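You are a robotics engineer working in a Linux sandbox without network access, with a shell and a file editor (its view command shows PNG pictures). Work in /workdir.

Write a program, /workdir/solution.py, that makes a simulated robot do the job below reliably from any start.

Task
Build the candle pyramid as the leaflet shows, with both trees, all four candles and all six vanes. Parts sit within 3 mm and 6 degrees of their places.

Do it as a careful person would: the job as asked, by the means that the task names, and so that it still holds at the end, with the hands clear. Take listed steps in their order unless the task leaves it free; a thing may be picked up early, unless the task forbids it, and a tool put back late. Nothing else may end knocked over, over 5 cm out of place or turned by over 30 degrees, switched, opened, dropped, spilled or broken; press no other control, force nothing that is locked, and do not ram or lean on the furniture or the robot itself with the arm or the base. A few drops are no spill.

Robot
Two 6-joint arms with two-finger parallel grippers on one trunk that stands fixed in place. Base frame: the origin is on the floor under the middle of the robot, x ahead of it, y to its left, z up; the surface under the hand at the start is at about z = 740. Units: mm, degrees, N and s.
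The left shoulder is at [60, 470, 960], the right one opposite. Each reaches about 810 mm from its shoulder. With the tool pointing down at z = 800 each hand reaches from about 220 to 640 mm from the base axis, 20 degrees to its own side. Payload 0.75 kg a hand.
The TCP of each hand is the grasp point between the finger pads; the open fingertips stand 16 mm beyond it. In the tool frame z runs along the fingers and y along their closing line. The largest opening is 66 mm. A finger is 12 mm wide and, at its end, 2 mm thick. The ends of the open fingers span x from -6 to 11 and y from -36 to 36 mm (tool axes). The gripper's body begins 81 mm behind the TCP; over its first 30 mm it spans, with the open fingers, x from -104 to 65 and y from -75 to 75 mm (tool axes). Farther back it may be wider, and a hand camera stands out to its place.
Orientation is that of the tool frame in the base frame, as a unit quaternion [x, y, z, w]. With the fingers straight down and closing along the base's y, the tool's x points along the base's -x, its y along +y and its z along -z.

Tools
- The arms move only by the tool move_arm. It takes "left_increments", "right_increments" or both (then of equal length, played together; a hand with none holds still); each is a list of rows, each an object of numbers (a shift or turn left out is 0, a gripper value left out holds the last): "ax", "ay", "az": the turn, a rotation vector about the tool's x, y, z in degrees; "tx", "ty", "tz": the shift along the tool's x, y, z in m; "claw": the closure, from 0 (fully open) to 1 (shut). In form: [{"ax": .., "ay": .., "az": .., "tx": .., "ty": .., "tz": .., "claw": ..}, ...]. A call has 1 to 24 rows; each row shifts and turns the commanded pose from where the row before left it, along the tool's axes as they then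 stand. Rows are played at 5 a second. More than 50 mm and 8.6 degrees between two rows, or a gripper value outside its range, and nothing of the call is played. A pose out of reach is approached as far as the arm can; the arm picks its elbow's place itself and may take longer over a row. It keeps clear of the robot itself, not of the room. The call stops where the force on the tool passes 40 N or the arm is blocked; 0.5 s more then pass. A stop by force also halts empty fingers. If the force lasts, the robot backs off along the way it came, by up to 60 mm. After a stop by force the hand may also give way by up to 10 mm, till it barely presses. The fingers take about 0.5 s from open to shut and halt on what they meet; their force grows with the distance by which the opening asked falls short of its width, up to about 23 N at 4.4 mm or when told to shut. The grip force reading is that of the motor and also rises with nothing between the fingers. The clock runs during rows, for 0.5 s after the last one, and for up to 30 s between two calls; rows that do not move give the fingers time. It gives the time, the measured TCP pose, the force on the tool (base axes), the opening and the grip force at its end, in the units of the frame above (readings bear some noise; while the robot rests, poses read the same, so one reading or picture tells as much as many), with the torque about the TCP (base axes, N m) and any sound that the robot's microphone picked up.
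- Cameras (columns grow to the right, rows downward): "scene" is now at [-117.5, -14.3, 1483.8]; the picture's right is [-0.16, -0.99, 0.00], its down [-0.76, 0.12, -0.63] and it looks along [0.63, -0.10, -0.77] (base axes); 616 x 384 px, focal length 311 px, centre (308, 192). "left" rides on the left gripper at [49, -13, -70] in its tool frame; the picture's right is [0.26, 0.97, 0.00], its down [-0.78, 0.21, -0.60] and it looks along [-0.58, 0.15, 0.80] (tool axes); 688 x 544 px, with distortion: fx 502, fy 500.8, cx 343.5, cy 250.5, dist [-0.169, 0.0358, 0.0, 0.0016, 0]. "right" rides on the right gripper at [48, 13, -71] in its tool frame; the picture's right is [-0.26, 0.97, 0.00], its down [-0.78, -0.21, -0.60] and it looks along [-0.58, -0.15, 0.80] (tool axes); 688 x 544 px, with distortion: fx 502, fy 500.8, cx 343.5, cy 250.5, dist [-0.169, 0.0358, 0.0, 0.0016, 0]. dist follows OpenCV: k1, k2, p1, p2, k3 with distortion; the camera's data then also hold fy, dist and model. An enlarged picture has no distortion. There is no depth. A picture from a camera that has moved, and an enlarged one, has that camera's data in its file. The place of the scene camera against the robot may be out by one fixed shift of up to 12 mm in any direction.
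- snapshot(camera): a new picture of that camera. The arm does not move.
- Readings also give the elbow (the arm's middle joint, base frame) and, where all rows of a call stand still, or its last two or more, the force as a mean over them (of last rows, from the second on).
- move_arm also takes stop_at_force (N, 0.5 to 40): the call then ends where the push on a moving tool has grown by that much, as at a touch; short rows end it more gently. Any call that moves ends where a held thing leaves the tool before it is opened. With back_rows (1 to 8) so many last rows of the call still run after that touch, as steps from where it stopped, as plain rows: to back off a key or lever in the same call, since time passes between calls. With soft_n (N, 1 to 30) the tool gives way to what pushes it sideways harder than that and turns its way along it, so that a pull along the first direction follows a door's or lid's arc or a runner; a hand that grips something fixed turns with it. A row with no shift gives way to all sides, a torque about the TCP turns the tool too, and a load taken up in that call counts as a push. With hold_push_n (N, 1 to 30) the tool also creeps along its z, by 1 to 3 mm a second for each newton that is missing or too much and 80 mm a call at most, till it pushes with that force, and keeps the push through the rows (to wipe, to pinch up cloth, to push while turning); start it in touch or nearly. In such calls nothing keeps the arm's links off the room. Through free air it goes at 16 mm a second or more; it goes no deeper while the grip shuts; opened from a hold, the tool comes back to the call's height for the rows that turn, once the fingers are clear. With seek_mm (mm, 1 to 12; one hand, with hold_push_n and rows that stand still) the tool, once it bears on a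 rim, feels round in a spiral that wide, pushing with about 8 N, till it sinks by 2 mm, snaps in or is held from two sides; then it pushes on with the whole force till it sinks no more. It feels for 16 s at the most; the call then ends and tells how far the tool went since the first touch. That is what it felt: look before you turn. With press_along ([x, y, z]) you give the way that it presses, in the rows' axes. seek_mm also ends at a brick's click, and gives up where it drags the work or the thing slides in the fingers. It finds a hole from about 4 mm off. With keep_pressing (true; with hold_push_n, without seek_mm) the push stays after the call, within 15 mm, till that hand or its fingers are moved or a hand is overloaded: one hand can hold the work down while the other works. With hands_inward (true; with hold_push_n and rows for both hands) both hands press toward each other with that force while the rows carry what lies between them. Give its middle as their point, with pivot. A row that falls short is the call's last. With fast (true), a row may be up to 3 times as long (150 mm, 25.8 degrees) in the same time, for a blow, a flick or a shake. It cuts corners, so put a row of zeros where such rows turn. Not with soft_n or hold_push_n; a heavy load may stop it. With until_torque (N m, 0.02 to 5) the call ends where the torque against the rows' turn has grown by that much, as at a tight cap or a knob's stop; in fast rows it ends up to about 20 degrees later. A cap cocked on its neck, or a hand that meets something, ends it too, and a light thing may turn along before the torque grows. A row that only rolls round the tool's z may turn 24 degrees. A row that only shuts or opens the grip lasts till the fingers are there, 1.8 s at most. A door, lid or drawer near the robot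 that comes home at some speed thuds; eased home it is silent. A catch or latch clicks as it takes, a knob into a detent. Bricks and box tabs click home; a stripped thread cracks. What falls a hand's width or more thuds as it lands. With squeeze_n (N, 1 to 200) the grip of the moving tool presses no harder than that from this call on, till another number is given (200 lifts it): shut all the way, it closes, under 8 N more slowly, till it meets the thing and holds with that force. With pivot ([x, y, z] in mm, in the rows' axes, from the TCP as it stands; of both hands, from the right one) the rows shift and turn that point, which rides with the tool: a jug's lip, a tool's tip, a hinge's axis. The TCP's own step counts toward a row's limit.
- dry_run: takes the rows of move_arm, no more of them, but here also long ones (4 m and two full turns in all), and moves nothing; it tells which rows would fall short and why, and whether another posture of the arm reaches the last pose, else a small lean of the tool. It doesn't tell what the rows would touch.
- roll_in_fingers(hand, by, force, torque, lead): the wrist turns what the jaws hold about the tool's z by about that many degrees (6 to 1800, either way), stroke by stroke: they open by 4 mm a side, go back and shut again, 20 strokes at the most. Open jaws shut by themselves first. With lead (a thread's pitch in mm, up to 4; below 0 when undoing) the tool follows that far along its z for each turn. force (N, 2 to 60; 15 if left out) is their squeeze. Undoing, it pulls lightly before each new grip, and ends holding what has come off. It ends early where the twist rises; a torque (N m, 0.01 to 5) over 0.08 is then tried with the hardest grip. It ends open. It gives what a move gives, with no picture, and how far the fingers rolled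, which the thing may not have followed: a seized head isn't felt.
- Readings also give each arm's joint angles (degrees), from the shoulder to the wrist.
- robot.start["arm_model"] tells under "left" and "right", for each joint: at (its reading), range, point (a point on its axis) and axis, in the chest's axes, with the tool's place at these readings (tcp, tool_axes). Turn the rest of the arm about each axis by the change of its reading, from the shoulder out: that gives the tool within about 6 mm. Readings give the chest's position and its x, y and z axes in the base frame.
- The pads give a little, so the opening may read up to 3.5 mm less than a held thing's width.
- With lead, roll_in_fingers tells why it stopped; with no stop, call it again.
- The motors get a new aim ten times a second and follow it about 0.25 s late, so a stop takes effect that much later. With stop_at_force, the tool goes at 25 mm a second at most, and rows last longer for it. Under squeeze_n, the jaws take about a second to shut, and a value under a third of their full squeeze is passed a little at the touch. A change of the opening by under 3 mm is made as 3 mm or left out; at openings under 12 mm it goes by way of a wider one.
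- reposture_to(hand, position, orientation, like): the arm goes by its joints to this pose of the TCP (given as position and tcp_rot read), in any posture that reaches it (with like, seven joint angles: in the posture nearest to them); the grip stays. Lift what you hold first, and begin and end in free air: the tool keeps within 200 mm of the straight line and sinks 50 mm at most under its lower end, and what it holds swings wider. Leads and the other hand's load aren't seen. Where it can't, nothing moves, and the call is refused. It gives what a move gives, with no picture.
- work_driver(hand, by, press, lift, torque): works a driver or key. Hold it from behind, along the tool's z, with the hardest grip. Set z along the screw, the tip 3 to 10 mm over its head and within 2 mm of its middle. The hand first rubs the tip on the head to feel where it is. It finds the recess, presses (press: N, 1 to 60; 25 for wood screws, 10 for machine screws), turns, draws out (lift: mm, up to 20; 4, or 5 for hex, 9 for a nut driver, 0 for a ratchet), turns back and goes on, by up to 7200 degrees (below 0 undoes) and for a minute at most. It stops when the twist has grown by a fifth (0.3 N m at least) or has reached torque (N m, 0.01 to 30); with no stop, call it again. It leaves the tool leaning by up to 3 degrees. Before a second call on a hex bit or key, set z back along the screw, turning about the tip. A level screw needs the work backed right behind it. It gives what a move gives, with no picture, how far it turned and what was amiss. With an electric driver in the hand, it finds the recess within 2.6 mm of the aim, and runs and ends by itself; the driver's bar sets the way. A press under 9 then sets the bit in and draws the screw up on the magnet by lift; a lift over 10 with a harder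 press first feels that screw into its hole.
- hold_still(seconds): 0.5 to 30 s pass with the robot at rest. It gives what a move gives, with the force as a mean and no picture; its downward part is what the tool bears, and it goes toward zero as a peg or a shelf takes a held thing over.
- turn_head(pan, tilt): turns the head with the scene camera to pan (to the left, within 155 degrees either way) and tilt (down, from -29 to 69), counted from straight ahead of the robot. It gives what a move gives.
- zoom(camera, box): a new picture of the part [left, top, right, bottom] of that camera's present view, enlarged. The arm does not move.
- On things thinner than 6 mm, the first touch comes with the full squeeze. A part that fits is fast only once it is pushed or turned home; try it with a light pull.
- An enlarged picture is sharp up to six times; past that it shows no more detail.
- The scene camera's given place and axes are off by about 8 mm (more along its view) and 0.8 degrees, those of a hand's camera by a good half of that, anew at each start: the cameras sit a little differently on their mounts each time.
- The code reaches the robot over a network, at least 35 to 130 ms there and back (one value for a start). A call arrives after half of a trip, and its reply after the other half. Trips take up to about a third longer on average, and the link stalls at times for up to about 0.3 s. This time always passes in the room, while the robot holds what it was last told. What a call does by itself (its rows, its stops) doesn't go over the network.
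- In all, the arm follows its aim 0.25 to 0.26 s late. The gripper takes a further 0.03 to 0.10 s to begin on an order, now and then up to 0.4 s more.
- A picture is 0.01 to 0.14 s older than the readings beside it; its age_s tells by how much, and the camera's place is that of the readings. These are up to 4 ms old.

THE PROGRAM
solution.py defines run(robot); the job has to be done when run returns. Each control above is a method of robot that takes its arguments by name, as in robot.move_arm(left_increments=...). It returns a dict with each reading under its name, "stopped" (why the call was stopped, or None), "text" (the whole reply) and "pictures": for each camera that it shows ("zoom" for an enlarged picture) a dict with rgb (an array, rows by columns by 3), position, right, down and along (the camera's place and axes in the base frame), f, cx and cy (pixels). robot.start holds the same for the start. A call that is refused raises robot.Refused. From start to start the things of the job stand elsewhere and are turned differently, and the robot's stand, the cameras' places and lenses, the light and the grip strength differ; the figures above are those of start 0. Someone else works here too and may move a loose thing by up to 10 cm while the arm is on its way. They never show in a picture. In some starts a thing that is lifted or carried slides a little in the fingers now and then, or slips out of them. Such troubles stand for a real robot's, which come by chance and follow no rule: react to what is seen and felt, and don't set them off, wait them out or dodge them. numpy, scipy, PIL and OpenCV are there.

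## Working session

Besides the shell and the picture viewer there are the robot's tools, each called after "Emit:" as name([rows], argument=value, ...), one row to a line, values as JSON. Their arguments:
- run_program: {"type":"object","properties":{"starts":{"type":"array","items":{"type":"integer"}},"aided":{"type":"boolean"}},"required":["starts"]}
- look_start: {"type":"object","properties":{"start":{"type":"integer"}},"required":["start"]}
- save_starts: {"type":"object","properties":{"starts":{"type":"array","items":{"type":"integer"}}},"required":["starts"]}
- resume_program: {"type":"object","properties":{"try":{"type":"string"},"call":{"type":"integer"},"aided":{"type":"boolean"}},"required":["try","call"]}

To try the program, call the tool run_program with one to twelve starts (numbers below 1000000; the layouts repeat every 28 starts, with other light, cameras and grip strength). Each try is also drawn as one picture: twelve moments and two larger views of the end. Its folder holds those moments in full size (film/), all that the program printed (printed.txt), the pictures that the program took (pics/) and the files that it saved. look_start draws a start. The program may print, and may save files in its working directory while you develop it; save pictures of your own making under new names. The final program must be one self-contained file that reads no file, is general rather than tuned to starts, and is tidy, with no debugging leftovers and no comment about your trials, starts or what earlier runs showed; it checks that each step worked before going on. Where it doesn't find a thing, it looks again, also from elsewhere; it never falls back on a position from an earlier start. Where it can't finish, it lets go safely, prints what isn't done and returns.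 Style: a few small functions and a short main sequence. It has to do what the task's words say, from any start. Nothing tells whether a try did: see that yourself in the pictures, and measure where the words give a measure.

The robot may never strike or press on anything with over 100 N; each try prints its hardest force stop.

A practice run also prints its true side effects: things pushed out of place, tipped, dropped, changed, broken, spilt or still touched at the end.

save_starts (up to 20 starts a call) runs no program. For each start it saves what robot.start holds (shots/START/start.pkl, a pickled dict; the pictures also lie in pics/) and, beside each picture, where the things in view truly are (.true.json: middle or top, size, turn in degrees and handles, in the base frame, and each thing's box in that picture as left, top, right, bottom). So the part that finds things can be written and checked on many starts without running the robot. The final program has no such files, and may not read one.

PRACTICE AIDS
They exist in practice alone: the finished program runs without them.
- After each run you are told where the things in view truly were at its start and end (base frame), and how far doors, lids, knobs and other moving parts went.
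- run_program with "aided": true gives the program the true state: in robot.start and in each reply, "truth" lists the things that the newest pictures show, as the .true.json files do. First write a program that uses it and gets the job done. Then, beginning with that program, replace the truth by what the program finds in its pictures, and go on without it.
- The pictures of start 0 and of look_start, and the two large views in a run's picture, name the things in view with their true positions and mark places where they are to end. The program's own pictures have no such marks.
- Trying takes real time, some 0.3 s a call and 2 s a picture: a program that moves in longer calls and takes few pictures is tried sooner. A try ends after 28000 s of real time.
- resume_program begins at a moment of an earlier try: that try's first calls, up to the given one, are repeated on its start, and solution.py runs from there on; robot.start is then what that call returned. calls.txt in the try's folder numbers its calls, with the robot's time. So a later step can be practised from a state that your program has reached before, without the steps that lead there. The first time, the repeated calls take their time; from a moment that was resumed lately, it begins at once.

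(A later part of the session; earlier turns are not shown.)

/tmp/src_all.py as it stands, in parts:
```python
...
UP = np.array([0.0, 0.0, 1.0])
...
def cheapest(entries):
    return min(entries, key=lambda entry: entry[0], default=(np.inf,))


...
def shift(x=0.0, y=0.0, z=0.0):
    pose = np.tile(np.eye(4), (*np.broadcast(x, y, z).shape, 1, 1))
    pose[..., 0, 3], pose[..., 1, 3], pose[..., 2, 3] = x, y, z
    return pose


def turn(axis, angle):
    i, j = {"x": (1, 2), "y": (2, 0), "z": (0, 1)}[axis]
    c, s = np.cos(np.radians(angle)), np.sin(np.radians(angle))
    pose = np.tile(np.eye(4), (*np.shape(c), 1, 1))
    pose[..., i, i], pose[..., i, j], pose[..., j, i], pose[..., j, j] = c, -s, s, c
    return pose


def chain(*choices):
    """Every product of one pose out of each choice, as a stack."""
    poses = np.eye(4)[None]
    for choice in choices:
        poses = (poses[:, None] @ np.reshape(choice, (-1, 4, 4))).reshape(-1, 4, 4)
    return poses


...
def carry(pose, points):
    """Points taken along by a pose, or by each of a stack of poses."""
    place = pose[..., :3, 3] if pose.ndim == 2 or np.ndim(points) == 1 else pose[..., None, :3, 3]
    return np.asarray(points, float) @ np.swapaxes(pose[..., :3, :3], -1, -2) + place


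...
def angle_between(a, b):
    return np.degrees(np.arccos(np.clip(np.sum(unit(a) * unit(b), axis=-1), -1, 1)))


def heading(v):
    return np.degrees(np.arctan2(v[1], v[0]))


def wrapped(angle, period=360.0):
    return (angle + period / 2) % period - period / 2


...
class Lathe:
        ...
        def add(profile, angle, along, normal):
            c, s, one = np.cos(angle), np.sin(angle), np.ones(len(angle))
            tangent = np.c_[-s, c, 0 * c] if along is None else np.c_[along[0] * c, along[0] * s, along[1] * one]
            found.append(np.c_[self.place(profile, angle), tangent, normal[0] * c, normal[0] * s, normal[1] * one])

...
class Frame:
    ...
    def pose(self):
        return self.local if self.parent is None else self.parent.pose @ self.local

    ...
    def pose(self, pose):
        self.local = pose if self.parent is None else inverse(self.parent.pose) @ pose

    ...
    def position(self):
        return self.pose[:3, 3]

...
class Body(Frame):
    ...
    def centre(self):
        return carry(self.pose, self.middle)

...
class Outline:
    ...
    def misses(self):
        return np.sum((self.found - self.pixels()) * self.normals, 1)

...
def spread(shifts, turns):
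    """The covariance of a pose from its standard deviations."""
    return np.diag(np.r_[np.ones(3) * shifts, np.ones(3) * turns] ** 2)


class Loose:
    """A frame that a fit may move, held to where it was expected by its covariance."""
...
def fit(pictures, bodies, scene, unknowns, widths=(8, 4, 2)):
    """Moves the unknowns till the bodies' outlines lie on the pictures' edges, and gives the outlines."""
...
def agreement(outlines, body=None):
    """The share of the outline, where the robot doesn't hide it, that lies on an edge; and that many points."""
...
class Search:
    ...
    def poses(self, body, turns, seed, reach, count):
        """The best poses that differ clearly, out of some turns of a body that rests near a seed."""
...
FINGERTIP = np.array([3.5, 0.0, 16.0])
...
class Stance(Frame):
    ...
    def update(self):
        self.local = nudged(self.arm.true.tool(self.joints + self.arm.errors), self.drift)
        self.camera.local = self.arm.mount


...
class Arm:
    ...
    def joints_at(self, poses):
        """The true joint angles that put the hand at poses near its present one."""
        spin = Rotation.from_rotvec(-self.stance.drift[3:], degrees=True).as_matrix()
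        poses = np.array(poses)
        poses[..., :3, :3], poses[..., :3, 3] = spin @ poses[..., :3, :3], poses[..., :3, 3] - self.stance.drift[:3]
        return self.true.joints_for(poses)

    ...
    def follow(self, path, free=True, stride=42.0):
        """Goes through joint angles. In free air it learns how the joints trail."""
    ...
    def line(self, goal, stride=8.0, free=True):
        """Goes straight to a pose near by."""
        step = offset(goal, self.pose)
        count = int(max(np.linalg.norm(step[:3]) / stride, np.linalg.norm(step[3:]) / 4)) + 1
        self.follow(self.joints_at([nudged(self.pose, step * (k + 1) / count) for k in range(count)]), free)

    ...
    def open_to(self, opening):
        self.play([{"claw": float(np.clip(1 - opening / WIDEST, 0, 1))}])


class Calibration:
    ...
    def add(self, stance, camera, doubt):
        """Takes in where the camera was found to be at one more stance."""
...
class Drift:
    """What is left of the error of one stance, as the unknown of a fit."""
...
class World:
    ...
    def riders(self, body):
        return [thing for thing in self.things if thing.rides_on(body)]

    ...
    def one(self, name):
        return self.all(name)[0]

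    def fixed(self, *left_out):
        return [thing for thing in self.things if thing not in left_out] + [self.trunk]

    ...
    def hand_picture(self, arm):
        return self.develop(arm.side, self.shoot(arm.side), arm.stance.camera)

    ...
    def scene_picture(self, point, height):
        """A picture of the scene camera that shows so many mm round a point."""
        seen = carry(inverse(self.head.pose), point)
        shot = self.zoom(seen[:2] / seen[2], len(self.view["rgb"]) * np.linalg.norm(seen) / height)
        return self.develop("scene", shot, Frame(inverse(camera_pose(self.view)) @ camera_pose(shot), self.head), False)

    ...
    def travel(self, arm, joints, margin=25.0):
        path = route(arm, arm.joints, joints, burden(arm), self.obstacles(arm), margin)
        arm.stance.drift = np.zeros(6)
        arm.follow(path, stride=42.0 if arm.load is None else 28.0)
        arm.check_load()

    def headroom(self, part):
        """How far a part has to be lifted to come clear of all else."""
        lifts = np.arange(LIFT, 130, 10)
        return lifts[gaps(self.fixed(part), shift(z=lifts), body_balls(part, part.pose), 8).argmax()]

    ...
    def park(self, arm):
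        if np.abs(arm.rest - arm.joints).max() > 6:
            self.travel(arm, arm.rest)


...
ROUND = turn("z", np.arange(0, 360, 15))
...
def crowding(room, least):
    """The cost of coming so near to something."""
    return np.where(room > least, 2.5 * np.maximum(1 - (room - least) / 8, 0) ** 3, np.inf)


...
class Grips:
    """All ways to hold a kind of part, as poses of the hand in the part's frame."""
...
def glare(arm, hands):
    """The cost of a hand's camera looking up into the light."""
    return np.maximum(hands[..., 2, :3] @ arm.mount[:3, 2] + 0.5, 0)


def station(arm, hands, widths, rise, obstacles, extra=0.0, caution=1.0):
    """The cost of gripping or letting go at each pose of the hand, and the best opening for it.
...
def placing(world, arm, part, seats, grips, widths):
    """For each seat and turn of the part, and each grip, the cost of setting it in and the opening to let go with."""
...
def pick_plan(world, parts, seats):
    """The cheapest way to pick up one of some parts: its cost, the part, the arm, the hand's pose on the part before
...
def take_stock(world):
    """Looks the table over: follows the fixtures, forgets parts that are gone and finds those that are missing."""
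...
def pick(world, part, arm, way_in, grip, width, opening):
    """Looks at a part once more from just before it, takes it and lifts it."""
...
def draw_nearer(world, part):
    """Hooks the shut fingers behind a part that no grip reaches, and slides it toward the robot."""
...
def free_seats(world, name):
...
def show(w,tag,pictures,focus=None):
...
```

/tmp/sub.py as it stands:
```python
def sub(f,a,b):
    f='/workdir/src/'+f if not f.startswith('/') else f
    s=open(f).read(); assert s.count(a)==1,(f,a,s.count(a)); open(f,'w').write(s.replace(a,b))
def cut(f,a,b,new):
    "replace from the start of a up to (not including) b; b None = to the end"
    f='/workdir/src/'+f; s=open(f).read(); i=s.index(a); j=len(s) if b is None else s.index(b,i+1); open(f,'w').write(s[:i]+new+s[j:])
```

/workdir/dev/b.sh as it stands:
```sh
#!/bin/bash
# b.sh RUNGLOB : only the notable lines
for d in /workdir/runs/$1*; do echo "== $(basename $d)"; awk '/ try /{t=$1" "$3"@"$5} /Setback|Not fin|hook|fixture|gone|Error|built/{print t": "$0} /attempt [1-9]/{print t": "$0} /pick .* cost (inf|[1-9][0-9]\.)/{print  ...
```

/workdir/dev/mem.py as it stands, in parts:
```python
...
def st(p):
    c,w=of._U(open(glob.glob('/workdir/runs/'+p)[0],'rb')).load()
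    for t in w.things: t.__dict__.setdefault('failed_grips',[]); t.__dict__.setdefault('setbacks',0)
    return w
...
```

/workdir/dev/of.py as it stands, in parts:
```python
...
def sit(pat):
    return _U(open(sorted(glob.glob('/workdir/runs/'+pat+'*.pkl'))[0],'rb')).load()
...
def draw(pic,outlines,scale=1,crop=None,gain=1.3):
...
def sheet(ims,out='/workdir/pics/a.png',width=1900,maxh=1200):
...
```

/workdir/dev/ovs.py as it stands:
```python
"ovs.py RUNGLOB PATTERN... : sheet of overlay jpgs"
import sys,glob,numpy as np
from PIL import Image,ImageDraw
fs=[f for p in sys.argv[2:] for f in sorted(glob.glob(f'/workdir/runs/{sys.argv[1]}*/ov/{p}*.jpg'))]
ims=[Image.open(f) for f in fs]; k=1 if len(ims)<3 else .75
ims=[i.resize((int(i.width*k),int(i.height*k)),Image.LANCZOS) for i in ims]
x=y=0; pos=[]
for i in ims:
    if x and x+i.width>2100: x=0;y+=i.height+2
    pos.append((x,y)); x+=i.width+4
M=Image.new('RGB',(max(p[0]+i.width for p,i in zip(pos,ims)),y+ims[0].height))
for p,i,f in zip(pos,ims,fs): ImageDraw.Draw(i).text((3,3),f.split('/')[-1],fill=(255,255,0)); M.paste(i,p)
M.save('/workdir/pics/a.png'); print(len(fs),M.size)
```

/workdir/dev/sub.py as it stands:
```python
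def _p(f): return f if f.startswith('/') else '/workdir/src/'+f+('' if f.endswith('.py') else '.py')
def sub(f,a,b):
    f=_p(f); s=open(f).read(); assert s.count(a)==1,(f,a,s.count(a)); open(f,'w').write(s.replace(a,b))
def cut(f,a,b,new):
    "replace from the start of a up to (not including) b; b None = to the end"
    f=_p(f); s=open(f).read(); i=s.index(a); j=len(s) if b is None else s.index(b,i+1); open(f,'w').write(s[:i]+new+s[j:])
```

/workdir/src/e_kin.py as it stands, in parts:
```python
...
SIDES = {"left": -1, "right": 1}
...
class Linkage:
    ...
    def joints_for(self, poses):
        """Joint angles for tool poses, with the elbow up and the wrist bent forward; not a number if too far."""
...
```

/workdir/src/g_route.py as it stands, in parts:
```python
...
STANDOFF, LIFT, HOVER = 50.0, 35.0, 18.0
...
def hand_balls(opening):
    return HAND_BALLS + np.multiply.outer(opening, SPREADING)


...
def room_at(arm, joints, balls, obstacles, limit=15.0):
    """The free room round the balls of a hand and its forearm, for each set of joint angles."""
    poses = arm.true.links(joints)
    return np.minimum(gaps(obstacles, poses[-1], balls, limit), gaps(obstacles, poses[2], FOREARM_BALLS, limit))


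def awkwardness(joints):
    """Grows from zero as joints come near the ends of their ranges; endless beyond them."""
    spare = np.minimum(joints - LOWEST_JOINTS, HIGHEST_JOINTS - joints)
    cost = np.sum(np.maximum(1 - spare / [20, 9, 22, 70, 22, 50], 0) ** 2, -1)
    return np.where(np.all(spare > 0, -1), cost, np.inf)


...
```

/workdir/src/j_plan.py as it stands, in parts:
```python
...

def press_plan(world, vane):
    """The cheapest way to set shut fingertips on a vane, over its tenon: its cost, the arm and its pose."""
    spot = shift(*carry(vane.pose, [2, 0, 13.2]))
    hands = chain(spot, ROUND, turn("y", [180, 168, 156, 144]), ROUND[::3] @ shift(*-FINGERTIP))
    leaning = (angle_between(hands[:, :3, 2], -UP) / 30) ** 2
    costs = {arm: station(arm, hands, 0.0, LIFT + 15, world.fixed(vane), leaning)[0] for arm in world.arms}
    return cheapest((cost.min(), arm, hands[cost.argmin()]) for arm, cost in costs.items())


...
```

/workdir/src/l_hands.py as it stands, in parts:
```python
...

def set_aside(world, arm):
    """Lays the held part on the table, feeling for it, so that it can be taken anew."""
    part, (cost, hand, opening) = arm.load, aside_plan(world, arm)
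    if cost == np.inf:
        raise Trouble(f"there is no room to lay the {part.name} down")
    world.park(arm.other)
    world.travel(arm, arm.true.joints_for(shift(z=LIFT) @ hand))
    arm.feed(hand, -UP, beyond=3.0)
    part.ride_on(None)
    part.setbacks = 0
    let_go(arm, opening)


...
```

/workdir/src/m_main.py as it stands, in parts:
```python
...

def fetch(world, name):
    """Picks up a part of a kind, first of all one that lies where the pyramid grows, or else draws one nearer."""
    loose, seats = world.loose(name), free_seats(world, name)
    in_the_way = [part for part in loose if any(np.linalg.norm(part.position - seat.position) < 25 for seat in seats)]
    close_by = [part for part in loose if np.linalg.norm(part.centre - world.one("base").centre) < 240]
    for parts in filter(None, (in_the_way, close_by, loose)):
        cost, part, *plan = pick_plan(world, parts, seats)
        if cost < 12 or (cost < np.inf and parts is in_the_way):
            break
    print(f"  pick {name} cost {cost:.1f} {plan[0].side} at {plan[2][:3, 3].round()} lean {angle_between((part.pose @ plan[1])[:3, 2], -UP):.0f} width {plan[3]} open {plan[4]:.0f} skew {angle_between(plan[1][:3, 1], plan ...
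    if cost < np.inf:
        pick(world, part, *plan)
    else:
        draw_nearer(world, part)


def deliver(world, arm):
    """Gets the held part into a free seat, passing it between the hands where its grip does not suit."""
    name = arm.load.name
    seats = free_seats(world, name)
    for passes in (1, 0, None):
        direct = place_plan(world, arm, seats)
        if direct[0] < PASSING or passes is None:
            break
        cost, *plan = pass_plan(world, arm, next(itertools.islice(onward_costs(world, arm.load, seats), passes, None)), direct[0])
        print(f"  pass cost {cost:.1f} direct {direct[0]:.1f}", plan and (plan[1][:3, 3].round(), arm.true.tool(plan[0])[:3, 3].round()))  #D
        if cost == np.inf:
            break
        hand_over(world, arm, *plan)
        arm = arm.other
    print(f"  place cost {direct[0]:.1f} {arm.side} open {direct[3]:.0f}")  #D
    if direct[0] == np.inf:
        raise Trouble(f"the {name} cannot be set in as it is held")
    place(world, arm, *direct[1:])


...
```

```bash
cd /workdir/dev; ./b.sh 036 22
```

```text
== 036_start102
beam 1@531: pick beam cost inf left at [2. 0. 7.] lean 63 width 25.6 open 0 skew 0
beam 1@531: hook right at [767. -490. 768.] lean 50 pull [-40. -2. -0.]
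beam 2@549: pick beam cost 10.9 right at [-81. 0. 19.] lean 31 width 25.6 open 59 skew 36
vane 1@852: standoff share 0.46 moved [0.1 0. 0. -0.2 0.6 -0.2]
vane 1@916: standoff share 0.18 moved [-0. -0. -0. -0.1 -0.1 -0. ]
vane 1@916: Setback: the vane is no longer where it was
vane 2@920: standoff share 0.52 moved [-0.1 0.1 0. 0.1 -0.1 -0. ]
vane 1@997: in hand share 0.59 moved [1. -0.6 1.4 -0.3 1.4 -1.7] opening 1.9
vane 1@1085: pick vane cost 16.9 left at [9. -9. 7.] lean 53 width 13.2 open 29 skew 0
vane 1@1148: pick vane cost inf left at [6. 0. 10.] lean 67 width 11.8 open 0 skew 0
vane 1@1148: hook left at [581. 75. 768.] lean 28 pull [-46. 30. -0.]
vane 2@1166: pick vane cost inf left at [6. 0. 10.] lean 61 width 11.8 open 0 skew 0
vane 2@1166: hook left at [549. 98. 771.] lean 15 pull [-45. 31. -0.]
vane 3@1183: pick vane cost inf left at [6. 0. 10.] lean 71 width 11.8 open 0 skew 0
vane 3@1183: hook left at [595. 52. 765.] lean 28 pull [-44. 33. -0.]
vane 4@1201: pick vane cost inf left at [6. 0. 10.] lean 63 width 11.8 open 0 skew 0
vane 4@1201: hook left at [563. 60. 759.] lean 28 pull [-43. 35. -0.]
vane 5@1220: pick vane cost inf left at [6. 0. 10.] lean 63 width 11.8 open 0 skew 0
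vane 5@1220: hook left at [439. 101. 774.] lean 15 pull [-41. 37. -0.]
vane 6@1237: in hand share 0.56 moved [-1.5 -0.2 -0.3 -0.9 -0.6 -0.6] opening 12.8
vane 6@1237: in hand share 0.51 moved [-4.4 -0.2 -2.4 -2.1 6.1 2. ] opening 10.9
vane 6@1237: The pyramid is built.
== 036_start105
beam 1@559: Setback: the right arm was stopped: stopped in row 6 (right hand): the held thing left the tool; the commanded pose is
hub 1@724: Setback: the right arm was stopped: stopped in row 21 (right hand): the held thing left the tool; the commanded pose is
vane 1@1078: in hand share 0.56 moved [-1.4 -0.3 -2.8 0.4 0.9 0.3] opening 11.0
vane 1@1164: The pyramid is built.
== 036_start106
hub 1@670: in hand share 0.59 moved [-0.7 -0.3 1.2 -0.4 -0.2 -0.4] opening 16.4
vane 1@900: pick vane cost 10.1 left at [6. 0. 21.] lean 49 width 11.8 open 20 skew 0
vane 1@900: standoff share 0.51 moved [-0. 0. 0.1 0.2 0.1 0. ]
vane 1@987: pick vane cost inf left at [6. 0. 10.] lean 79 width 11.8 open 0 skew 0
vane 1@987: hook left at [699. 147. 770.] lean 40 pull [-50. 22. -0.]
vane 2@1002: pick vane cost 16.2 left at [14. -15. 7.] lean 34 width 13.2 open 29 skew 0
vane 1@1070: pick vane cost inf left at [6. 0. 10.] lean 63 width 11.8 open 0 skew 0
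vane 1@1070: hook left at [576. 268. 774.] lean 15 pull [-52. 18. -0.]
vane 2@1085: pick vane cost inf left at [6. 0. 10.] lean 71 width 11.8 open 0 skew 0
vane 2@1085: Setback: no hand can take the vane where it lies
vane 3@1089: fixture tray [43, 124, 123, 124] moved [-1.7 1.2 0.4 0.1 0.1 0.4]
vane 3@1089: pick vane cost 22.2 left at [22. -14. 7.] lean 24 width 13.2 open 21 skew 0
vane 3@1089: Setback: the vane cannot be set in as it is held
vane 4@1113: The pyramid is built.
== 036_start107
beam 1@530: pick beam cost inf left at [2. 0. 7.] lean 60 width 25.6 open 0 skew 0
beam 1@530: hook right at [742. -599. 764.] lean 40 pull [-55. 3. -0.]
vane 1@989: pick vane cost 15.0 left at [8. -12. 7.] lean 35 width 13.2 open 29 skew 0
vane 1@1073: pick vane cost inf left at [6. 0. 10.] lean 66 width 11.8 open 0 skew 0
vane 1@1073: hook left at [764. 288. 771.] lean 50 pull [-25. 5. -0.]
vane 2@1090: pick vane cost inf left at [6. 0. 10.] lean 78 width 11.8 open 0 skew 0
vane 2@1090: hook left at [756. 292. 770.] lean 40 pull [-54. 11. -0.]
vane 3@1110: pick vane cost 23.6 left at [14. -15. 7.] lean 34 width 13.2 open 29 skew 0
vane 3@1110: Setback: the vane cannot be set in as it is held
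vane 4@1151: Setback: the vane cannot be set in as it is held
vane 5@1167: Setback: the vane cannot be set in as it is held
vane 6@1179: pick vane cost inf left at [6. 0. 10.] lean 76 width 11.8 open 0 skew 0
vane 6@1179: hook right at [469. -608. 762.] lean 15 pull [-51. 21. -0.]
vane 7@1221: pick vane cost inf left at [6. 0. 10.] lean 76 width 11.8 open 0 skew 0
vane 7@1221: hook right at [445. -610. 758.] lean 28 pull [-50. 22. -0.]
vane 8@1242: pick vane cost inf left at [6. 0. 10.] lean 76 width 11.8 open 0 skew 0
vane 8@1242: hook right at [451. -647. 768.] lean 15 pull [-50. 23. -0.]
vane 9@1260: pick vane cost inf left at [6. 0. 10.] lean 55 width 11.8 open 0 skew 0
vane 9@1260: Setback: no hand can take the vane where it lies
vane 10@1264: pick vane cost inf left at [6. 0. 10.] lean 55 width 11.8 open 0 skew 0
vane 10@1264: Setback: no hand can take the vane where it lies
vane 11@1275: pick vane cost inf left at [6. 0. 10.] lean 55 width 11.8 open 0 skew 0
== 036_start108
vane 1@922: pick vane cost 16.8 left at [8. -0. 13.] lean 28 width 11.8 open 28 skew 0
vane 1@984: pick vane cost inf left at [6. 0. 10.] lean 70 width 11.8 open 0 skew 0
vane 1@984: hook left at [597. 21. 767.] lean 40 pull [-43. 34. -0.]
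vane 2@1000: pick vane cost inf left at [6. 0. 10.] lean 72 width 11.8 open 0 skew 0
vane 2@1000: hook left at [563. 46. 768.] lean 28 pull [-43. 34. -0.]
vane 3@1019: pick vane cost 18.3 left at [8. -12. 7.] lean 38 width 13.2 open 29 skew 0
vane 3@1019: The pyramid is built.
== 036_start110
turntable 1@79: Setback: the right arm was stopped: stopped in row 15 (right hand): the held thing left the tool; the commanded po
vane 1@1124: pick vane cost 13.4 left at [16. -14. 7.] lean 24 width 13.2 open 29 skew 0
vane 1@1124: Setback: the vane cannot be set in as it is held
vane 2@1157: Setback: the vane cannot be set in as it is held
vane 3@1211: The pyramid is built.
```

```bash
cd /workdir/dev; for s in 102 106 107 108 110; do echo "== $s"; sed -n '/STATE hub1/,$p' ../runs/036_start$s/out.txt | grep "pick\|pass cost\|place cost\|STATE\|hook\|Setback" | sed -e 's/  */ /g' -e 's/array//g' | cut -c1-100 | head -42; done | awk '/STATE/{printf "\n%s: ",$2; next} /^==/{printf "\n%s",$0; next} {sub(/pick vane cost/,"PICK"); sub(/pass cost/,"pass"); sub(/place cost/,"place"); sub(/skew 0/,""); sub(/\(\(.*/,""); printf "%s;",$0}'; cat mem.py
```

```text
== 102
hub1:  PICK 3.5 left at [17. -0. 21.] lean 48 width 11.8 open 28 ; place 2.2 left open 28;
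vane1:  PICK 3.8 left at [91. -8. 2.] lean 56 width 2.7 open 19 ; pass 3.8 direct inf ; place 0.2 right open 28;
vane2:  PICK 5.6 left at [78. 12. 13.] lean 63 width 2.7 open 19 ;Setback: the vane is no longer where it was; PICK 6.8 left at [78. 12. 13.] lean 63 width 2.7 open 19 ; pass 5.6 direct inf ; place 0.4 right open 28;
vane3:  PICK 9.7 left at [22. 0. 16.] lean 13 width 11.8 open 28 ; pass 10.2 direct inf ; pass 6.5 direct inf ; place 1.3 left open 28;
vane4:  PICK 16.9 left at [ 9. -9. 7.] lean 53 width 13.2 open 29 ; pass 16.0 direct inf ; pass inf direct 11.8 []; place 11.8 right open 19;
vane5:  PICK inf left at [ 6. 0. 10.] lean 67 width 11.8 open 0 ; hook left at [581. 75. 768.] lean 28 pull [-46. 30. -0.]; PICK inf left at [ 6. 0. 10.] lean 61 width 11.8 open 0 ; hook left at [549. 98. 771.] lean 15 pull [-45. 31. -0.]; PICK inf left at [ 6. 0. 10.] lean 71 width 11.8 open 0 ; hook left at [595. 52. 765.] lean 28 pull [-44. 33. -0.]; PICK inf left at [ 6. 0. 10.] lean 63 width 11.8 open 0 ; hook left at [563. 60. 759.] lean 28 pull [-43. 35. -0.]; PICK inf left at [ 6. 0. 10.] lean 63 width 11.8 open 0 ; hook left at [439. 101. 774.] lean 15 pull [-41. 37. -0.]; PICK 9.0 right at [ 8. -14. 7.] lean 41 width 13.2 open 29 ; pass 7.8 direct inf ; pass 5.1 direct inf ; place 1.4 right open 28;
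vane6: 
== 106
hub1:  PICK 4.1 left at [ 22. -14. 7.] lean 13 width 13.2 open 29 ; pass inf direct 3.9 []; place 3.9 left open 30;
vane1:  PICK 3.9 left at [21. 0. 16.] lean 54 width 11.8 open 28 ; place 1.2 left open 28;
vane2:  PICK 4.3 left at [91. -8. 2.] lean 56 width 2.7 open 19 ; pass 4.4 direct inf ; place 0.5 right open 28;
vane3:  PICK 10.1 left at [ 6. 0. 21.] lean 49 width 11.8 open 20 ; pass 15.0 direct inf ; pass 12.1 direct inf ; place 7.4 left open 20;
vane4:  PICK inf left at [ 6. 0. 10.] lean 79 width 11.8 open 0 ; hook left at [699. 147. 770.] lean 40 pull [-50. 22. -0.]; PICK 16.2 left at [ 14. -15. 7.] lean 34 width 13.2 open 29 ; pass 15.3 direct inf ; pass inf direct 10.9 []; place 10.9 right open 19;
vane5:  PICK inf left at [ 6. 0. 10.] lean 63 width 11.8 open 0 ; hook left at [576. 268. 774.] lean 15 pull [-52. 18. -0.]; PICK inf left at [ 6. 0. 10.] lean 71 width 11.8 open 0 ;Setback: no hand can take the vane where it lies; PICK 22.2 left at [ 22. -14. 7.] lean 24 width 13.2 open 21 ; pass inf direct inf []; place inf left open 0;Setback: the vane cannot be set in as it is held; pass 20.4 direct inf ; pass 15.1 direct inf ; place 11.9 left open 19;
vane6: 
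== 107
hub1:  PICK 4.1 left at [91. -8. 2.] lean 56 width 2.7 open 19 ; pass 4.5 direct 20.6 ; place 0.5 right open 28;
vane1:  PICK 4.4 left at [ 22. -14. 7.] lean 15 width 13.2 open 29 ; pass inf direct 3.7 []; place 3.7 left open 30;
vane2:  PICK 4.5 left at [ 78. -12. 0.] lean 44 width 2.7 open 19 ; pass 4.4 direct inf ; place 0.4 right open 28;
vane3:  PICK 6.8 left at [ 78. -12. 0.] lean 45 width 2.7 open 19 ; pass 6.2 direct inf ; place 2.1 right open 28;
vane4:  PICK 15.0 left at [ 8. -12. 7.] lean 35 width 13.2 open 29 ; pass 10.9 direct inf ; pass 6.8 direct inf ; place 1.8 left open 28;
vane5:  PICK inf left at [ 6. 0. 10.] lean 66 width 11.8 open 0 ; hook left at [764. 288. 771.] lean 50 pull [-25. 5. -0.]; PICK inf left at [ 6. 0. 10.] lean 78 width 11.8 open 0 ; hook left at [756. 292. 770.] lean 40 pull [-54. 11. -0.]; PICK 23.6 left at [ 14. -15. 7.] lean 34 width 13.2 open 29 ; pass 21.2 direct inf ; pass inf direct inf []; place inf right open 0;Setback: the vane cannot be set in as it is held; pass inf direct inf []; place inf right open 0;Setback: the vane cannot be set in as it is held; pass inf direct inf []; place inf right open 0;Setback: the vane cannot be set in as it is held; PICK inf left at [ 6. 0. 10.] lean 76 width 11.8 open 0 ; hook right at [ 469. -608. 762.] lean 15 pull [-51. 21. -0.]; PICK inf left at [ 6. 0. 10.] lean 76 width 11.8 open 0 ; hook right at [ 445. -610. 758.] lean 28 pull [-50. 22. -0.]; PICK inf left at [ 6. 0. 10.] lean 76 width 11.8 open 0 ;
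== 108
hub1:  PICK 6.3 left at [ 22. -16. 7.] lean 41 width 13.2 open 21 ; pass inf direct 5.3 []; place 5.3 left open 30;
vane1:  PICK 1.1 left at [21. 0. 16.] lean 45 width 11.8 open 28 ; place 0.5 left open 28;
vane2:  PICK 3.7 left at [ 87. -11. 1.] lean 46 width 2.7 open 19 ; pass 3.6 direct inf ; place 0.4 right open 28;
vane3:  PICK 4.5 left at [17. -0. 21.] lean 42 width 11.8 open 28 ; place 2.2 left open 28;
vane4:  PICK 16.8 left at [ 8. -0. 13.] lean 28 width 11.8 open 28 ; pass 17.3 direct inf ; pass inf direct 15.9 []; place 15.9 right open 20;
vane5:  PICK inf left at [ 6. 0. 10.] lean 70 width 11.8 open 0 ; hook left at [597. 21. 767.] lean 40 pull [-43. 34. -0.]; PICK inf left at [ 6. 0. 10.] lean 72 width 11.8 open 0 ; hook left at [563. 46. 768.] lean 28 pull [-43. 34. -0.]; PICK 18.3 left at [ 8. -12. 7.] lean 38 width 13.2 open 29 ; pass 17.8 direct inf ; pass inf direct 14.5 []; place 14.5 right open 20;
vane6: 
== 110
hub1:  PICK 4.4 left at [ 82. -12. 0.] lean 34 width 2.7 open 19 ; pass 4.3 direct inf ; place 0.4 right open 29;
vane1:  PICK 4.7 left at [ 22. -14. 7.] lean 26 width 13.2 open 29 ; pass inf direct 4.0 []; place 4.0 left open 30;
vane2:  PICK 1.1 left at [ 7. 0. 19.] lean 31 width 11.8 open 28 ; place 0.3 left open 29;
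vane3:  PICK 7.6 left at [ 16. -14. 7.] lean 30 width 13.2 open 29 ; pass 7.3 direct inf ; pass 4.0 direct inf ; place 0.8 left open 29;
vane4:  PICK 8.0 left at [91. -8. 2.] lean 51 width 2.7 open 19 ; pass 10.3 direct inf ; pass 9.0 direct inf ; place 2.9 left open 21;
vane5:  PICK 13.4 left at [ 16. -14. 7.] lean 24 width 13.2 open 29 ; pass 12.8 direct inf ; pass inf direct inf []; place inf right open 0;Setback: the vane cannot be set in as it is held; pass 14.5 direct inf ; pass 10.9 direct inf ; place inf right open 0;Setback: the vane cannot be set in as it is held; pass 12.4 direct inf ; pass 9.2 direct inf ; place 6.6 right open 21;
vane6: import of,resource,tracemalloc
from of import *
def st(p):
    c,w=of._U(open(glob.glob('/workdir/runs/'+p)[0],'rb')).load()
    for t in w.things: t.__dict__.setdefault('failed_grips',[]); t.__dict__.setdefault('setbacks',0)
    return w
if __name__=='__main__':
  tracemalloc.start()
  def T(name,f):
    tracemalloc.reset_peak(); t=time.time(); r=f(); print(name,round(time.time()-t,1),'s',tracemalloc.get_traced_memory()[1]//1e6,'MB',resource.getrusage(0).ru_maxrss//1000); return r
  w=st('032_start59/state_post2.pkl'); T('candle',lambda:pick_plan(w,w.loose('candle'),free_seats(w,'candle')))
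  T('beam',lambda:pick_plan(w,w.loose('beam'),free_seats(w,'beam')))
  w=st('032_start59/state_vane1.pkl'); T('vane',lambda:pick_plan(w,w.loose('vane'),free_seats(w,'vane')))
  for v in w.loose('vane')[:2]: T('hook',lambda:hook_plan(w,v))
  T('view',lambda:viewpoints(w.arms[0],w.one('hub').position,220,w.fixed(),30))
```

```bash
cd /workdir/dev; cat > e7.py <<'E'
from sub import *
sub('j_plan','''def press_plan(world, vane):''','''def sweep_plan(world, angle):
    """The cheapest way to spin the rotor by pushing a blade with shut fingertips: its cost, the arm and its poses."""
    hub, way, plans = world.one("hub"), np.sign(angle), []
    vanes = [vane for vane in world.riders(hub) if vane is not hub]
    bearings = np.r_[np.linspace(-30 * way, angle - 18 * way, int(abs(angle) / 5) + 3), angle - 26 * way]
    leans = chain(ROUND[::2], turn("y", [180, 165, 150]), ROUND[::3] @ shift(*-FINGERTIP))
    for arm, vane in itertools.product(world.arms, vanes):
        tips = hub.position + carry(turn("z", heading(vane.pose[:, 0]) + bearings), (75, 0, 20))
        hands = shift(*tips.T)[:, None] @ leans
        joints = arm.true.joints_for(np.r_[hands[::3], shift(z=LIFT + 15) @ hands[[0, -1]]])
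        cost = awkwardness(joints).max(0) + glare(arm, leans) + 1 + leans[:, 2, 2]
        some = np.argsort(cost)[:min(20, np.isfinite(cost).sum())]
        room = np.minimum(room_at(arm, joints[0, some], hand_balls(0), vanes, 20),
                          room_at(arm, joints[:, some], hand_balls(0), world.fixed(*vanes), 20).min(0))
        plans += [(each, arm, hands[:, k]) for each, k in zip(cost[some] + crowding(room, 5), some)]
    return cheapest(plans)


def press_plan(world, vane):''')
sub('l_hands','''def set_aside(world, arm):''','''def spin_rotor(world, arm, hands):
    """Dips the shut fingertips behind a blade and leads them round the hub."""
    world.park(arm.other)
    arm.open_to(0)
    world.travel(arm, arm.true.joints_for(shift(z=LIFT + 15) @ hands[0]))
    arm.line(hands[0], stride=5.0, free=False)
    show(world, "sweep", [world.hand_picture(arm), world.scene_picture(world.one("hub").centre, 320)])  #D
    arm.follow(arm.joints_at(hands[1:]), free=False)
    show(world, "swept", [world.hand_picture(arm), world.scene_picture(world.one("hub").centre, 320)])  #D
    arm.line(shift(z=LIFT + 15) @ hands[-1], stride=5.0, free=False)
    take_stock(world)


def set_aside(world, arm):''')
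cut('m_main','def fetch(world, name):','def deliver','''def next_pick(world, name):
    """The plan for picking up a part of a kind, first of all one that lies where the pyramid grows."""
    loose, seats = world.loose(name), free_seats(world, name)
    in_the_way = [part for part in loose if any(np.linalg.norm(part.position - seat.position) < 25 for seat in seats)]
    close_by = [part for part in loose if np.linalg.norm(part.centre - world.one("base").centre) < 240]
    for parts in filter(None, (in_the_way, close_by, loose)):
        plan = pick_plan(world, parts, seats)
        if plan[0] < 9 or (plan[0] < np.inf and parts is in_the_way):
            break
    return plan


def better_spin(world, limit):
    """A way to turn a free slot toward an arm, if the next vane then costs less than a limit: the arm and its poses."""
    hub, plans = world.one("hub"), [(limit,)]
    home, slots = hub.pose, np.array([heading(seat.pose[:, 0]) for seat in free_seats(world, "vane")])
    for arm in world.arms:
        angle = min(wrapped(heading(arm.true.shoulder[:3, 3] - hub.position) - slots), key=abs)
        effort, *sweep = sweep_plan(world, angle)
        if effort < np.inf and abs(angle) > 10:
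            hub.pose = home @ turn("z", angle)
            plans.append((next_pick(world, "vane")[0] + effort / 2 + 1, *sweep))
            hub.pose = home
            print(f"  spin option {angle:.0f} for {arm.side}: effort {effort:.1f} by {sweep[0].side}, cost {plans[-1][0]:.1f} against {limit:.1f}")  #D
    return cheapest(plans)[1:]


def fetch(world, name):
    """Picks up a part of a kind, or first spins the rotor or draws the part nearer where that is needed."""
    cost, part, *plan = next_pick(world, name)
    sweep = better_spin(world, cost) if name == "vane" and cost > 5 else ()
    print(f"  pick {name} cost {cost:.1f} {plan[0].side} at {plan[2][:3, 3].round()} lean {angle_between((part.pose @ plan[1])[:3, 2], -UP):.0f} width {plan[3]} open {plan[4]:.0f} skew {angle_between(plan[1][:3, 1], plan[2][:3, 1]):.0f}") if not sweep else 0  #D
    if sweep:
        spin_rotor(world, *sweep)
    elif cost < np.inf:
        pick(world, part, *plan)
    else:
        draw_nearer(world, part)


''')
E
python e7.py; cat > sp1.py <<'E'
from mem import *
for s in sys.argv[1:]:
    a,b=s.split(':'); w=st(f'036_start{a}/state_vane{b}.pkl'); t=time.time()
    if not w.loose('vane'): print(s,'none'); continue
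    c=next_pick(w,'vane')[0]; print(s,'now',round(c,1),round(time.time()-t)); r=better_spin(w,c)
    if r: print('   lean',angle_between(r[1][0][:3,2],-UP).round(),len(r[1]),round(time.time()-t),flush=True)
E
python sp1.py 107:5 107:4 106:3 106:4 106:5 > /tmp/a.txt 2>&1 & python sp1.py 102:3 102:4 102:5 108:4 108:5 110:5; wait; cat /tmp/a.txt
```

```text
102:3 now 9.7 15
  spin option 38 for left: effort 0.0 by right, cost 10.2 against 9.7
  spin option -52 for right: effort 0.0 by right, cost 16.4 against 9.7
102:4 now 16.9 4
  spin option -141 for left: effort 0.1 by right, cost 12.6 against 16.9
  spin option -50 for right: effort 0.0 by right, cost 16.7 against 16.9
   lean 30.0 32 11
102:5 now inf 1
  spin option 160 for left: effort 0.1 by right, cost inf against inf
  spin option -109 for right: effort 0.0 by right, cost inf against inf
108:4 now 16.8 1
  spin option 92 for left: effort 0.0 by right, cost 5.7 against 16.8
  spin option -99 for right: effort 0.0 by right, cost 16.0 against 16.8
   lean 0.0 22 4
108:5 now inf 1
  spin option 150 for left: effort 0.0 by right, cost inf against inf
  spin option -102 for right: effort 0.0 by right, cost inf against inf
110:5 now 13.4 1
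  spin option 110 for left: effort 0.1 by left, cost 9.5 against 13.4
  spin option -155 for right: effort 0.2 by left, cost 16.4 against 13.4
   lean 15.0 25 2
107:5 now inf 10
  spin option 174 for left: effort 0.3 by right, cost inf against inf
  spin option -97 for right: effort 0.1 by right, cost inf against inf
107:4 now 15.0 1
  spin option 82 for right: effort 0.0 by right, cost 19.8 against 15.0
106:3 now 10.1 2
  spin option 75 for left: effort 0.1 by right, cost 9.7 against 10.1
  spin option -13 for right: effort 0.0 by right, cost 12.1 against 10.1
   lean 15.0 18 6
106:4 now inf 1
  spin option 76 for left: effort 0.1 by right, cost inf against inf
  spin option -12 for right: effort 0.0 by right, cost inf against inf
106:5 now inf 1
  spin option 78 for left: effort 0.0 by right, cost inf against inf
  spin option 170 for right: effort 0.2 by right, cost inf against inf
```

```bash
cd /workdir/dev; cat > sp2.py <<'E'
from mem import *
g=Grips('vane')
def d(k): p=g.poses[k]; return f"{p[:3,3].round().astype(int)}z{p[:3,2].round(1)}"
for s in sys.argv[1:]:
    a,b=s.split(':'); w=st(f'036_start{a}/state_vane{b}.pkl'); hub=w.one('hub'); home=hub.pose
    p=(w.loose('vane') or [w.add('vane',shift(0,0,0))])[0]; seat=free_seats(w,'vane')[0]
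    print(s,'hub',hub.position.round(),'part',p.centre.round(),p.pose[:3,0].round(1),p.pose[:3,2].round(1))
    for arm in w.arms:
        c=station(arm,(p.pose@g.poses)[None],g.widths,w.headroom(p),w.fixed(p),g.drawbacks)[0][0]; print('  pick',arm.side,[(c[k].round(1),d(k)) for k in np.argsort(c)[:2]],np.isfinite(c).sum())
        r=[]
        for off in (-60,-30,0,30,60):
            hub.pose=home@turn('z',heading(arm.true.shoulder[:3,3]-hub.position)-heading((home@seat.local)[:,0])+off)
            c=placing(w,arm,p,[seat],g.poses,g.widths)[0][0]; k=c.argmin(); r.append(f"{off}: {c[k]:.1f} {d(k)} n{(c<4).sum()}")
        print('  place',arm.side,' | '.join(r))
E
python sp2.py 108:5 110:5 107:5 | sed -e 's/np.float64//g' -e 's/  */ /g'
```

```text
108:5 hub [ 379. -167. 887.] part [624. 28. 749.] [ 1. -0. -0.] [0. 0.9 0.5]
 pick left [((inf), '[ 6 0 10]z[-0.7 0. -0.7]'), ((inf), '[ 2 0 15]z[-0.7 0. -0.7]')] 0
 place left -60: 11.6 [82 1 7]z[-0.8 -0.6 -0.3] n0 | -30: 0.5 [21 0 16]z[-0.7 0. -0.7] n6 | 0: 1.7 [16 0 22]z[-0.5 0. -0.9] n4 | 30: 1.1 [21 0 16]z[-0.7 0. -0.7] n6 | 60: inf [ 6 0 10]z[-0.7 0. -0.7] n0
 pick right [((inf), '[ 6 0 10]z[-0.7 0. -0.7]'), ((inf), '[ 2 0 15]z[-0.7 0. -0.7]')] 0
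 place right -60: 0.1 [16 0 21]z[ 0. 0. -1.] n55 | -30: 0.1 [16 0 21]z[ 0. 0. -1.] n52 | 0: 0.1 [16 0 20]z[ 0.3 0. -1. ] n21 | 30: 0.1 [16 0 22]z[-0.3 0. -1. ] n50 | 60: 0.1 [16 0 21]z[ 0. 0. -1.] n53
110:5 hub [487. 29. 888.] part [564. 585. 750.] [0. 1. 0.1] [-1. 0. 0.2]
 pick left [((0.9), '[ 16 -14 7]z[ 0.3 1. -0. ]'), ((0.9), '[ 22 -16 7]z[ 0.3 1. -0. ]')] 24
 place left -60: 0.3 [22 0 19]z[-0.5 0. -0.9] n19 | -30: 0.1 [16 0 22]z[-0.3 0. -1. ] n28 | 0: 0.7 [16 0 22]z[-0.3 0. -1. ] n10 | 30: 0.1 [16 0 22]z[-0.3 0. -1. ] n24 | 60: 0.9 [22 0 19]z[-0.5 0. -0.9] n15
 pick right [((inf), '[ 6 0 10]z[-0.7 0. -0.7]'), ((inf), '[ 2 0 15]z[-0.7 0. -0.7]')] 0
 place right -60: 1.3 [21 0 16]z[-0.7 0. -0.7] n6 | -30: 1.0 [22 0 19]z[-0.5 0. -0.9] n18 | 0: 0.8 [16 0 22]z[-0.3 0. -1. ] n10 | 30: 0.5 [22 0 19]z[-0.5 0. -0.9] n20 | 60: 0.7 [21 0 16]z[-0.7 0. -0.7] n6
107:5 hub [543. -74. 888.] part [775. 323. 749.] [ 0.5 0.8 -0.1] [-0.6 0.5 0.6]
 pick left [((inf), '[ 6 0 10]z[-0.7 0. -0.7]'), ((inf), '[ 2 0 15]z[-0.7 0. -0.7]')] 0
 place left -60: 11.6 [82 1 7]z[-0.8 -0.6 -0.3] n0 | -30: 0.5 [21 0 16]z[-0.7 0. -0.7] n8 | 0: 2.1 [17 0 21]z[-0.7 0. -0.7] n4 | 30: 1.1 [21 0 16]z[-0.7 0. -0.7] n6 | 60: 15.7 [82 -1 6]z[-0.8 0.6 0.3] n0
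 pick right [((inf), '[ 6 0 10]z[-0.7 0. -0.7]'), ((inf), '[ 2 0 15]z[-0.7 0. -0.7]')] 0
 place right -60: 1.1 [21 0 16]z[-0.7 0. -0.7] n12 | -30: 0.1 [16 0 22]z[-0.3 0. -1. ] n24 | 0: 0.1 [16 0 22]z[-0.3 0. -1. ] n11 | 30: 0.1 [16 0 22]z[-0.3 0. -1. ] n28 | 60: 0.5 [21 0 16]z[-0.7 0. -0.7] n17
```

```bash
cd /workdir/dev; python - <<'E'
from sub import *
sub('m_main','''min(wrapped(heading(arm.true.shoulder[:3, 3] - hub.position) - slots), key=abs)''','''min(wrapped(heading(arm.true.shoulder[:3, 3] - hub.position) - 25 * SIDES[arm.side] - slots), key=abs)''')
E
ls ../runs/036_start102/ov | grep "standoff_vane.jpg\|hook.*jpg" | tr '\n' ' '; python ovs.py 036_start102 '09[12]*standoff' '08[56]*standoff' '054*hook' '11[56]*hook'
```

```text
0545_hook.jpg 0548_hooked.jpg 0813_standoff_vane.jpg 0856_standoff_vane.jpg 0920_standoff_vane.jpg 0939_standoff_vane.jpg 1001_standoff_vane.jpg 1089_standoff_vane.jpg 1162_hook.jpg 1165_hooked.jpg 1179_hook.jpg 1182_hooked.jpg 1197_hook.jpg 1200_hooked.jpg 1216_hook.jpg 1219_hooked.jpg 1233_hook.jpg 1236_hooked.jpg 1246_standoff_vane.jpg 6 (2044, 1084)
```

View /workdir/pics/a.png

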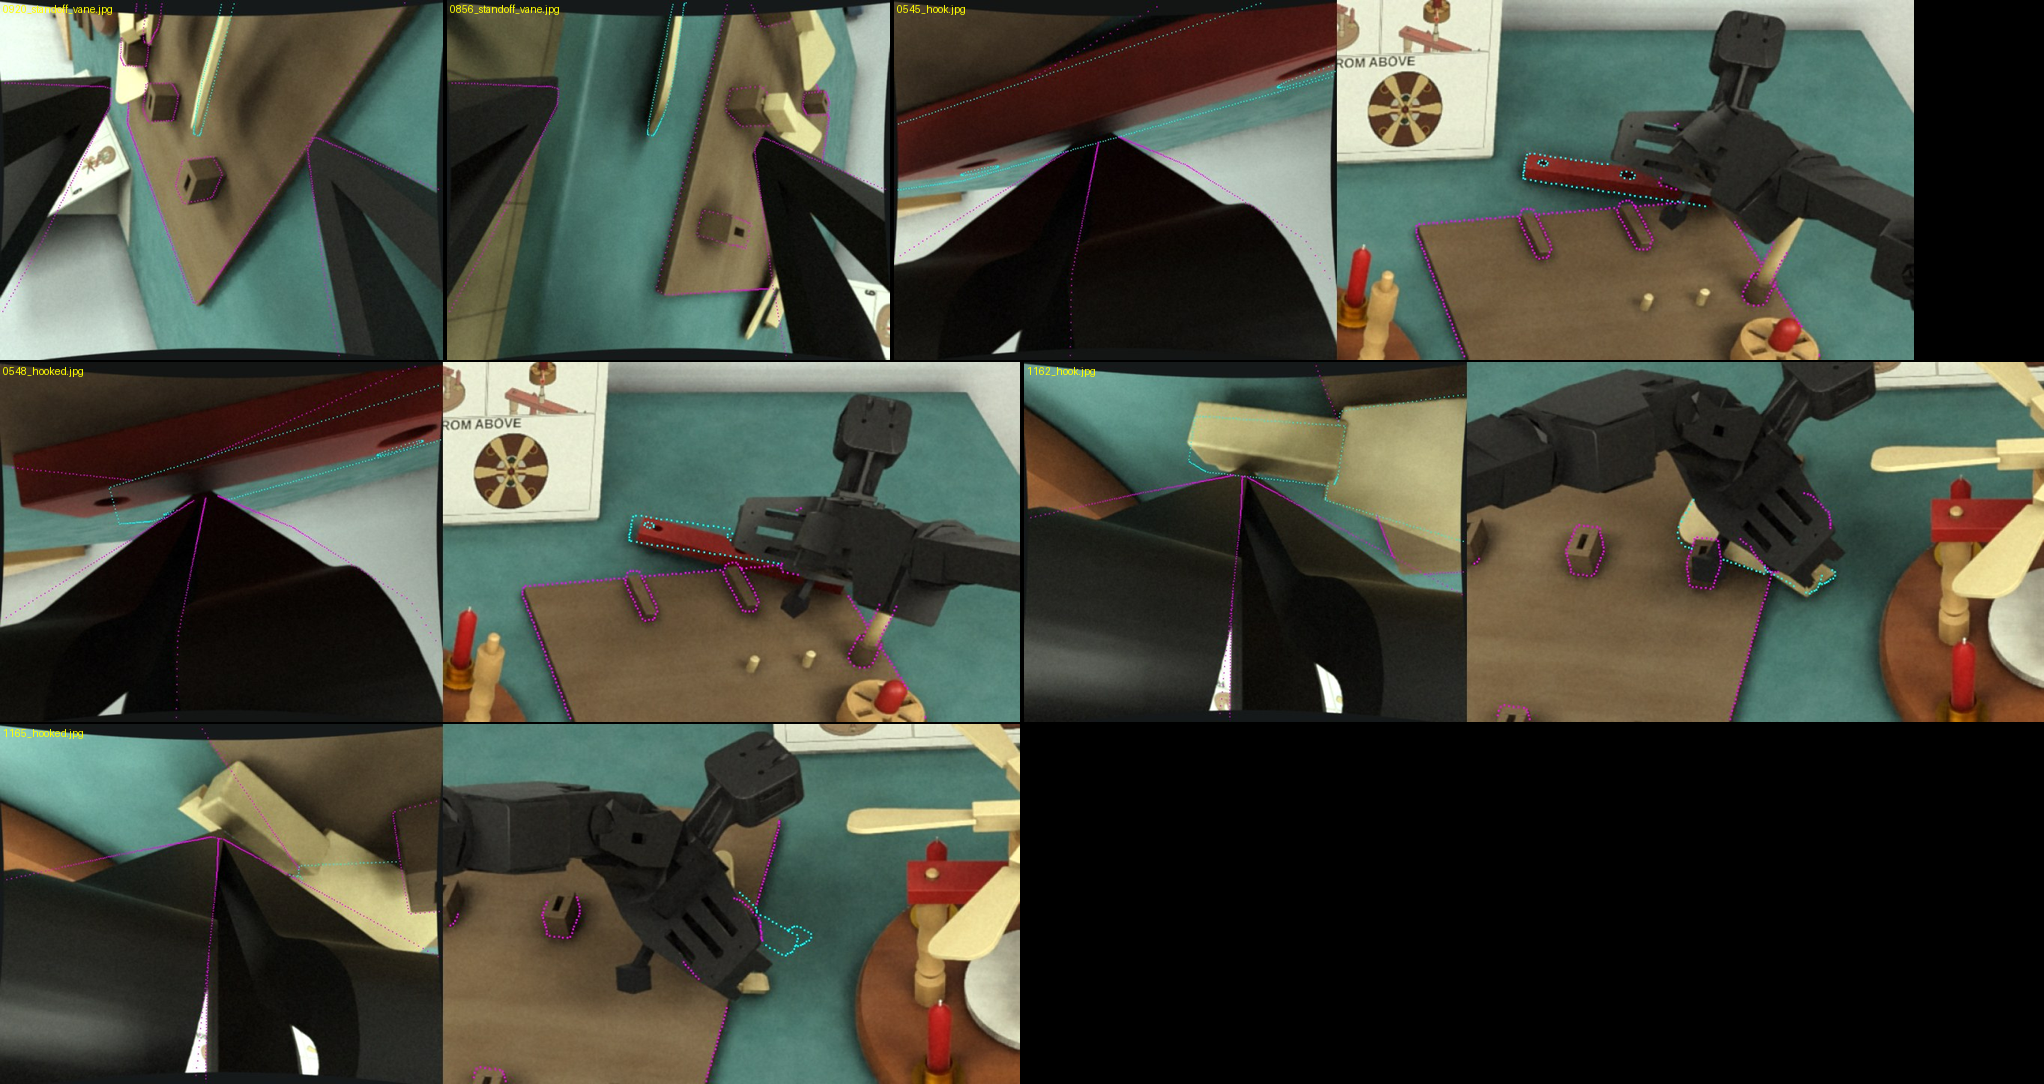

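```bash
cd /workdir/dev; cat > so1.py <<'E'
from of import *
for f in ('036_start102/ov/0920_stand','036_start102/ov/0856_stand','036_start102/ov/0939_stand','036_start106/ov/090*_stand'):
  out=[]
  for dr in ((.5,.08),(.8,.12),(1.5,.2)):
    w,(pic,),p=sit(f); st=pic.camera.parent; st.drift=np.zeros(6); st.update()
    o=fit(p.views+[pic],[p],w.things,[Loose(p,spread(4,4)),Drift(st,spread(*dr))],(16,8,4,2)); oo=[x for x in o if x.picture is pic]
    out.append((agreement(oo),st.drift.round(1)))
  print(f,len(p.views),out,(oo[0].weight>0).mean(),np.abs(oo[0].misses()).mean())
  if '0920' in f: sheet([draw(pic,oo,3,20)])
E
python so1.py | sed -e 's/np.float64//g' -e 's/np.int64//g' -e 's/  */ /g'
```

```text
036_start102/ov/0920_stand 2 [(((0.18181818181818182), (10)), array([ 0.1, 1.3, -2.2, 0.1, -0. , -0. ])), (((0.3090909090909091), (17)), array([ 0.1, 1.7, -2.8, 0.1, 0. , 0. ])), (((0.4107142857142857), (23)), array([-0.1, 1.7, -3.2, 0.1, 0. , 0. ]))] 0.6166666666666667 1.4516394450393761
036_start102/ov/0856_stand 2 [(((0.48), (24)), array([-0.7, -0.2, -1. , -0. , 0. , 0. ])), (((0.56), (28)), array([-0.8, -0.8, -1.3, -0. , 0. , 0. ])), (((0.5961538461538461), (31)), array([-0.7, -1.7, -1.4, -0. , -0. , -0. ]))] 0.515625 1.2770648774390794
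036_start102/ov/0939_stand 2 [(((0.5094339622641509), (54)), array([ 0.4, -0. , -1.2, 0. , -0. , 0. ])), (((0.5471698113207547), (58)), array([ 0.6, -0.2, -1.4, 0. , -0. , 0. ])), (((0.5283018867924528), (56)), array([ 0.6, -0.3, -1.5, 0. , 0. , 0. ]))] 0.5794392523364486 1.0036376631440136
036_start106/ov/090*_stand 2 [(((0.5102040816326531), (50)), array([ 0.1, -0.1, -0.4, -0. , -0. , 0. ])), (((0.49514563106796117), (51)), array([ 0.2, -0. , -0.5, -0. , -0. , 0. ])), (((0.4953271028037383), (53)), array([ 0.6, 0.6, -1.4, 0. , -0.1, 0.1]))] 0.5391304347826087 1.1502657137526653
```

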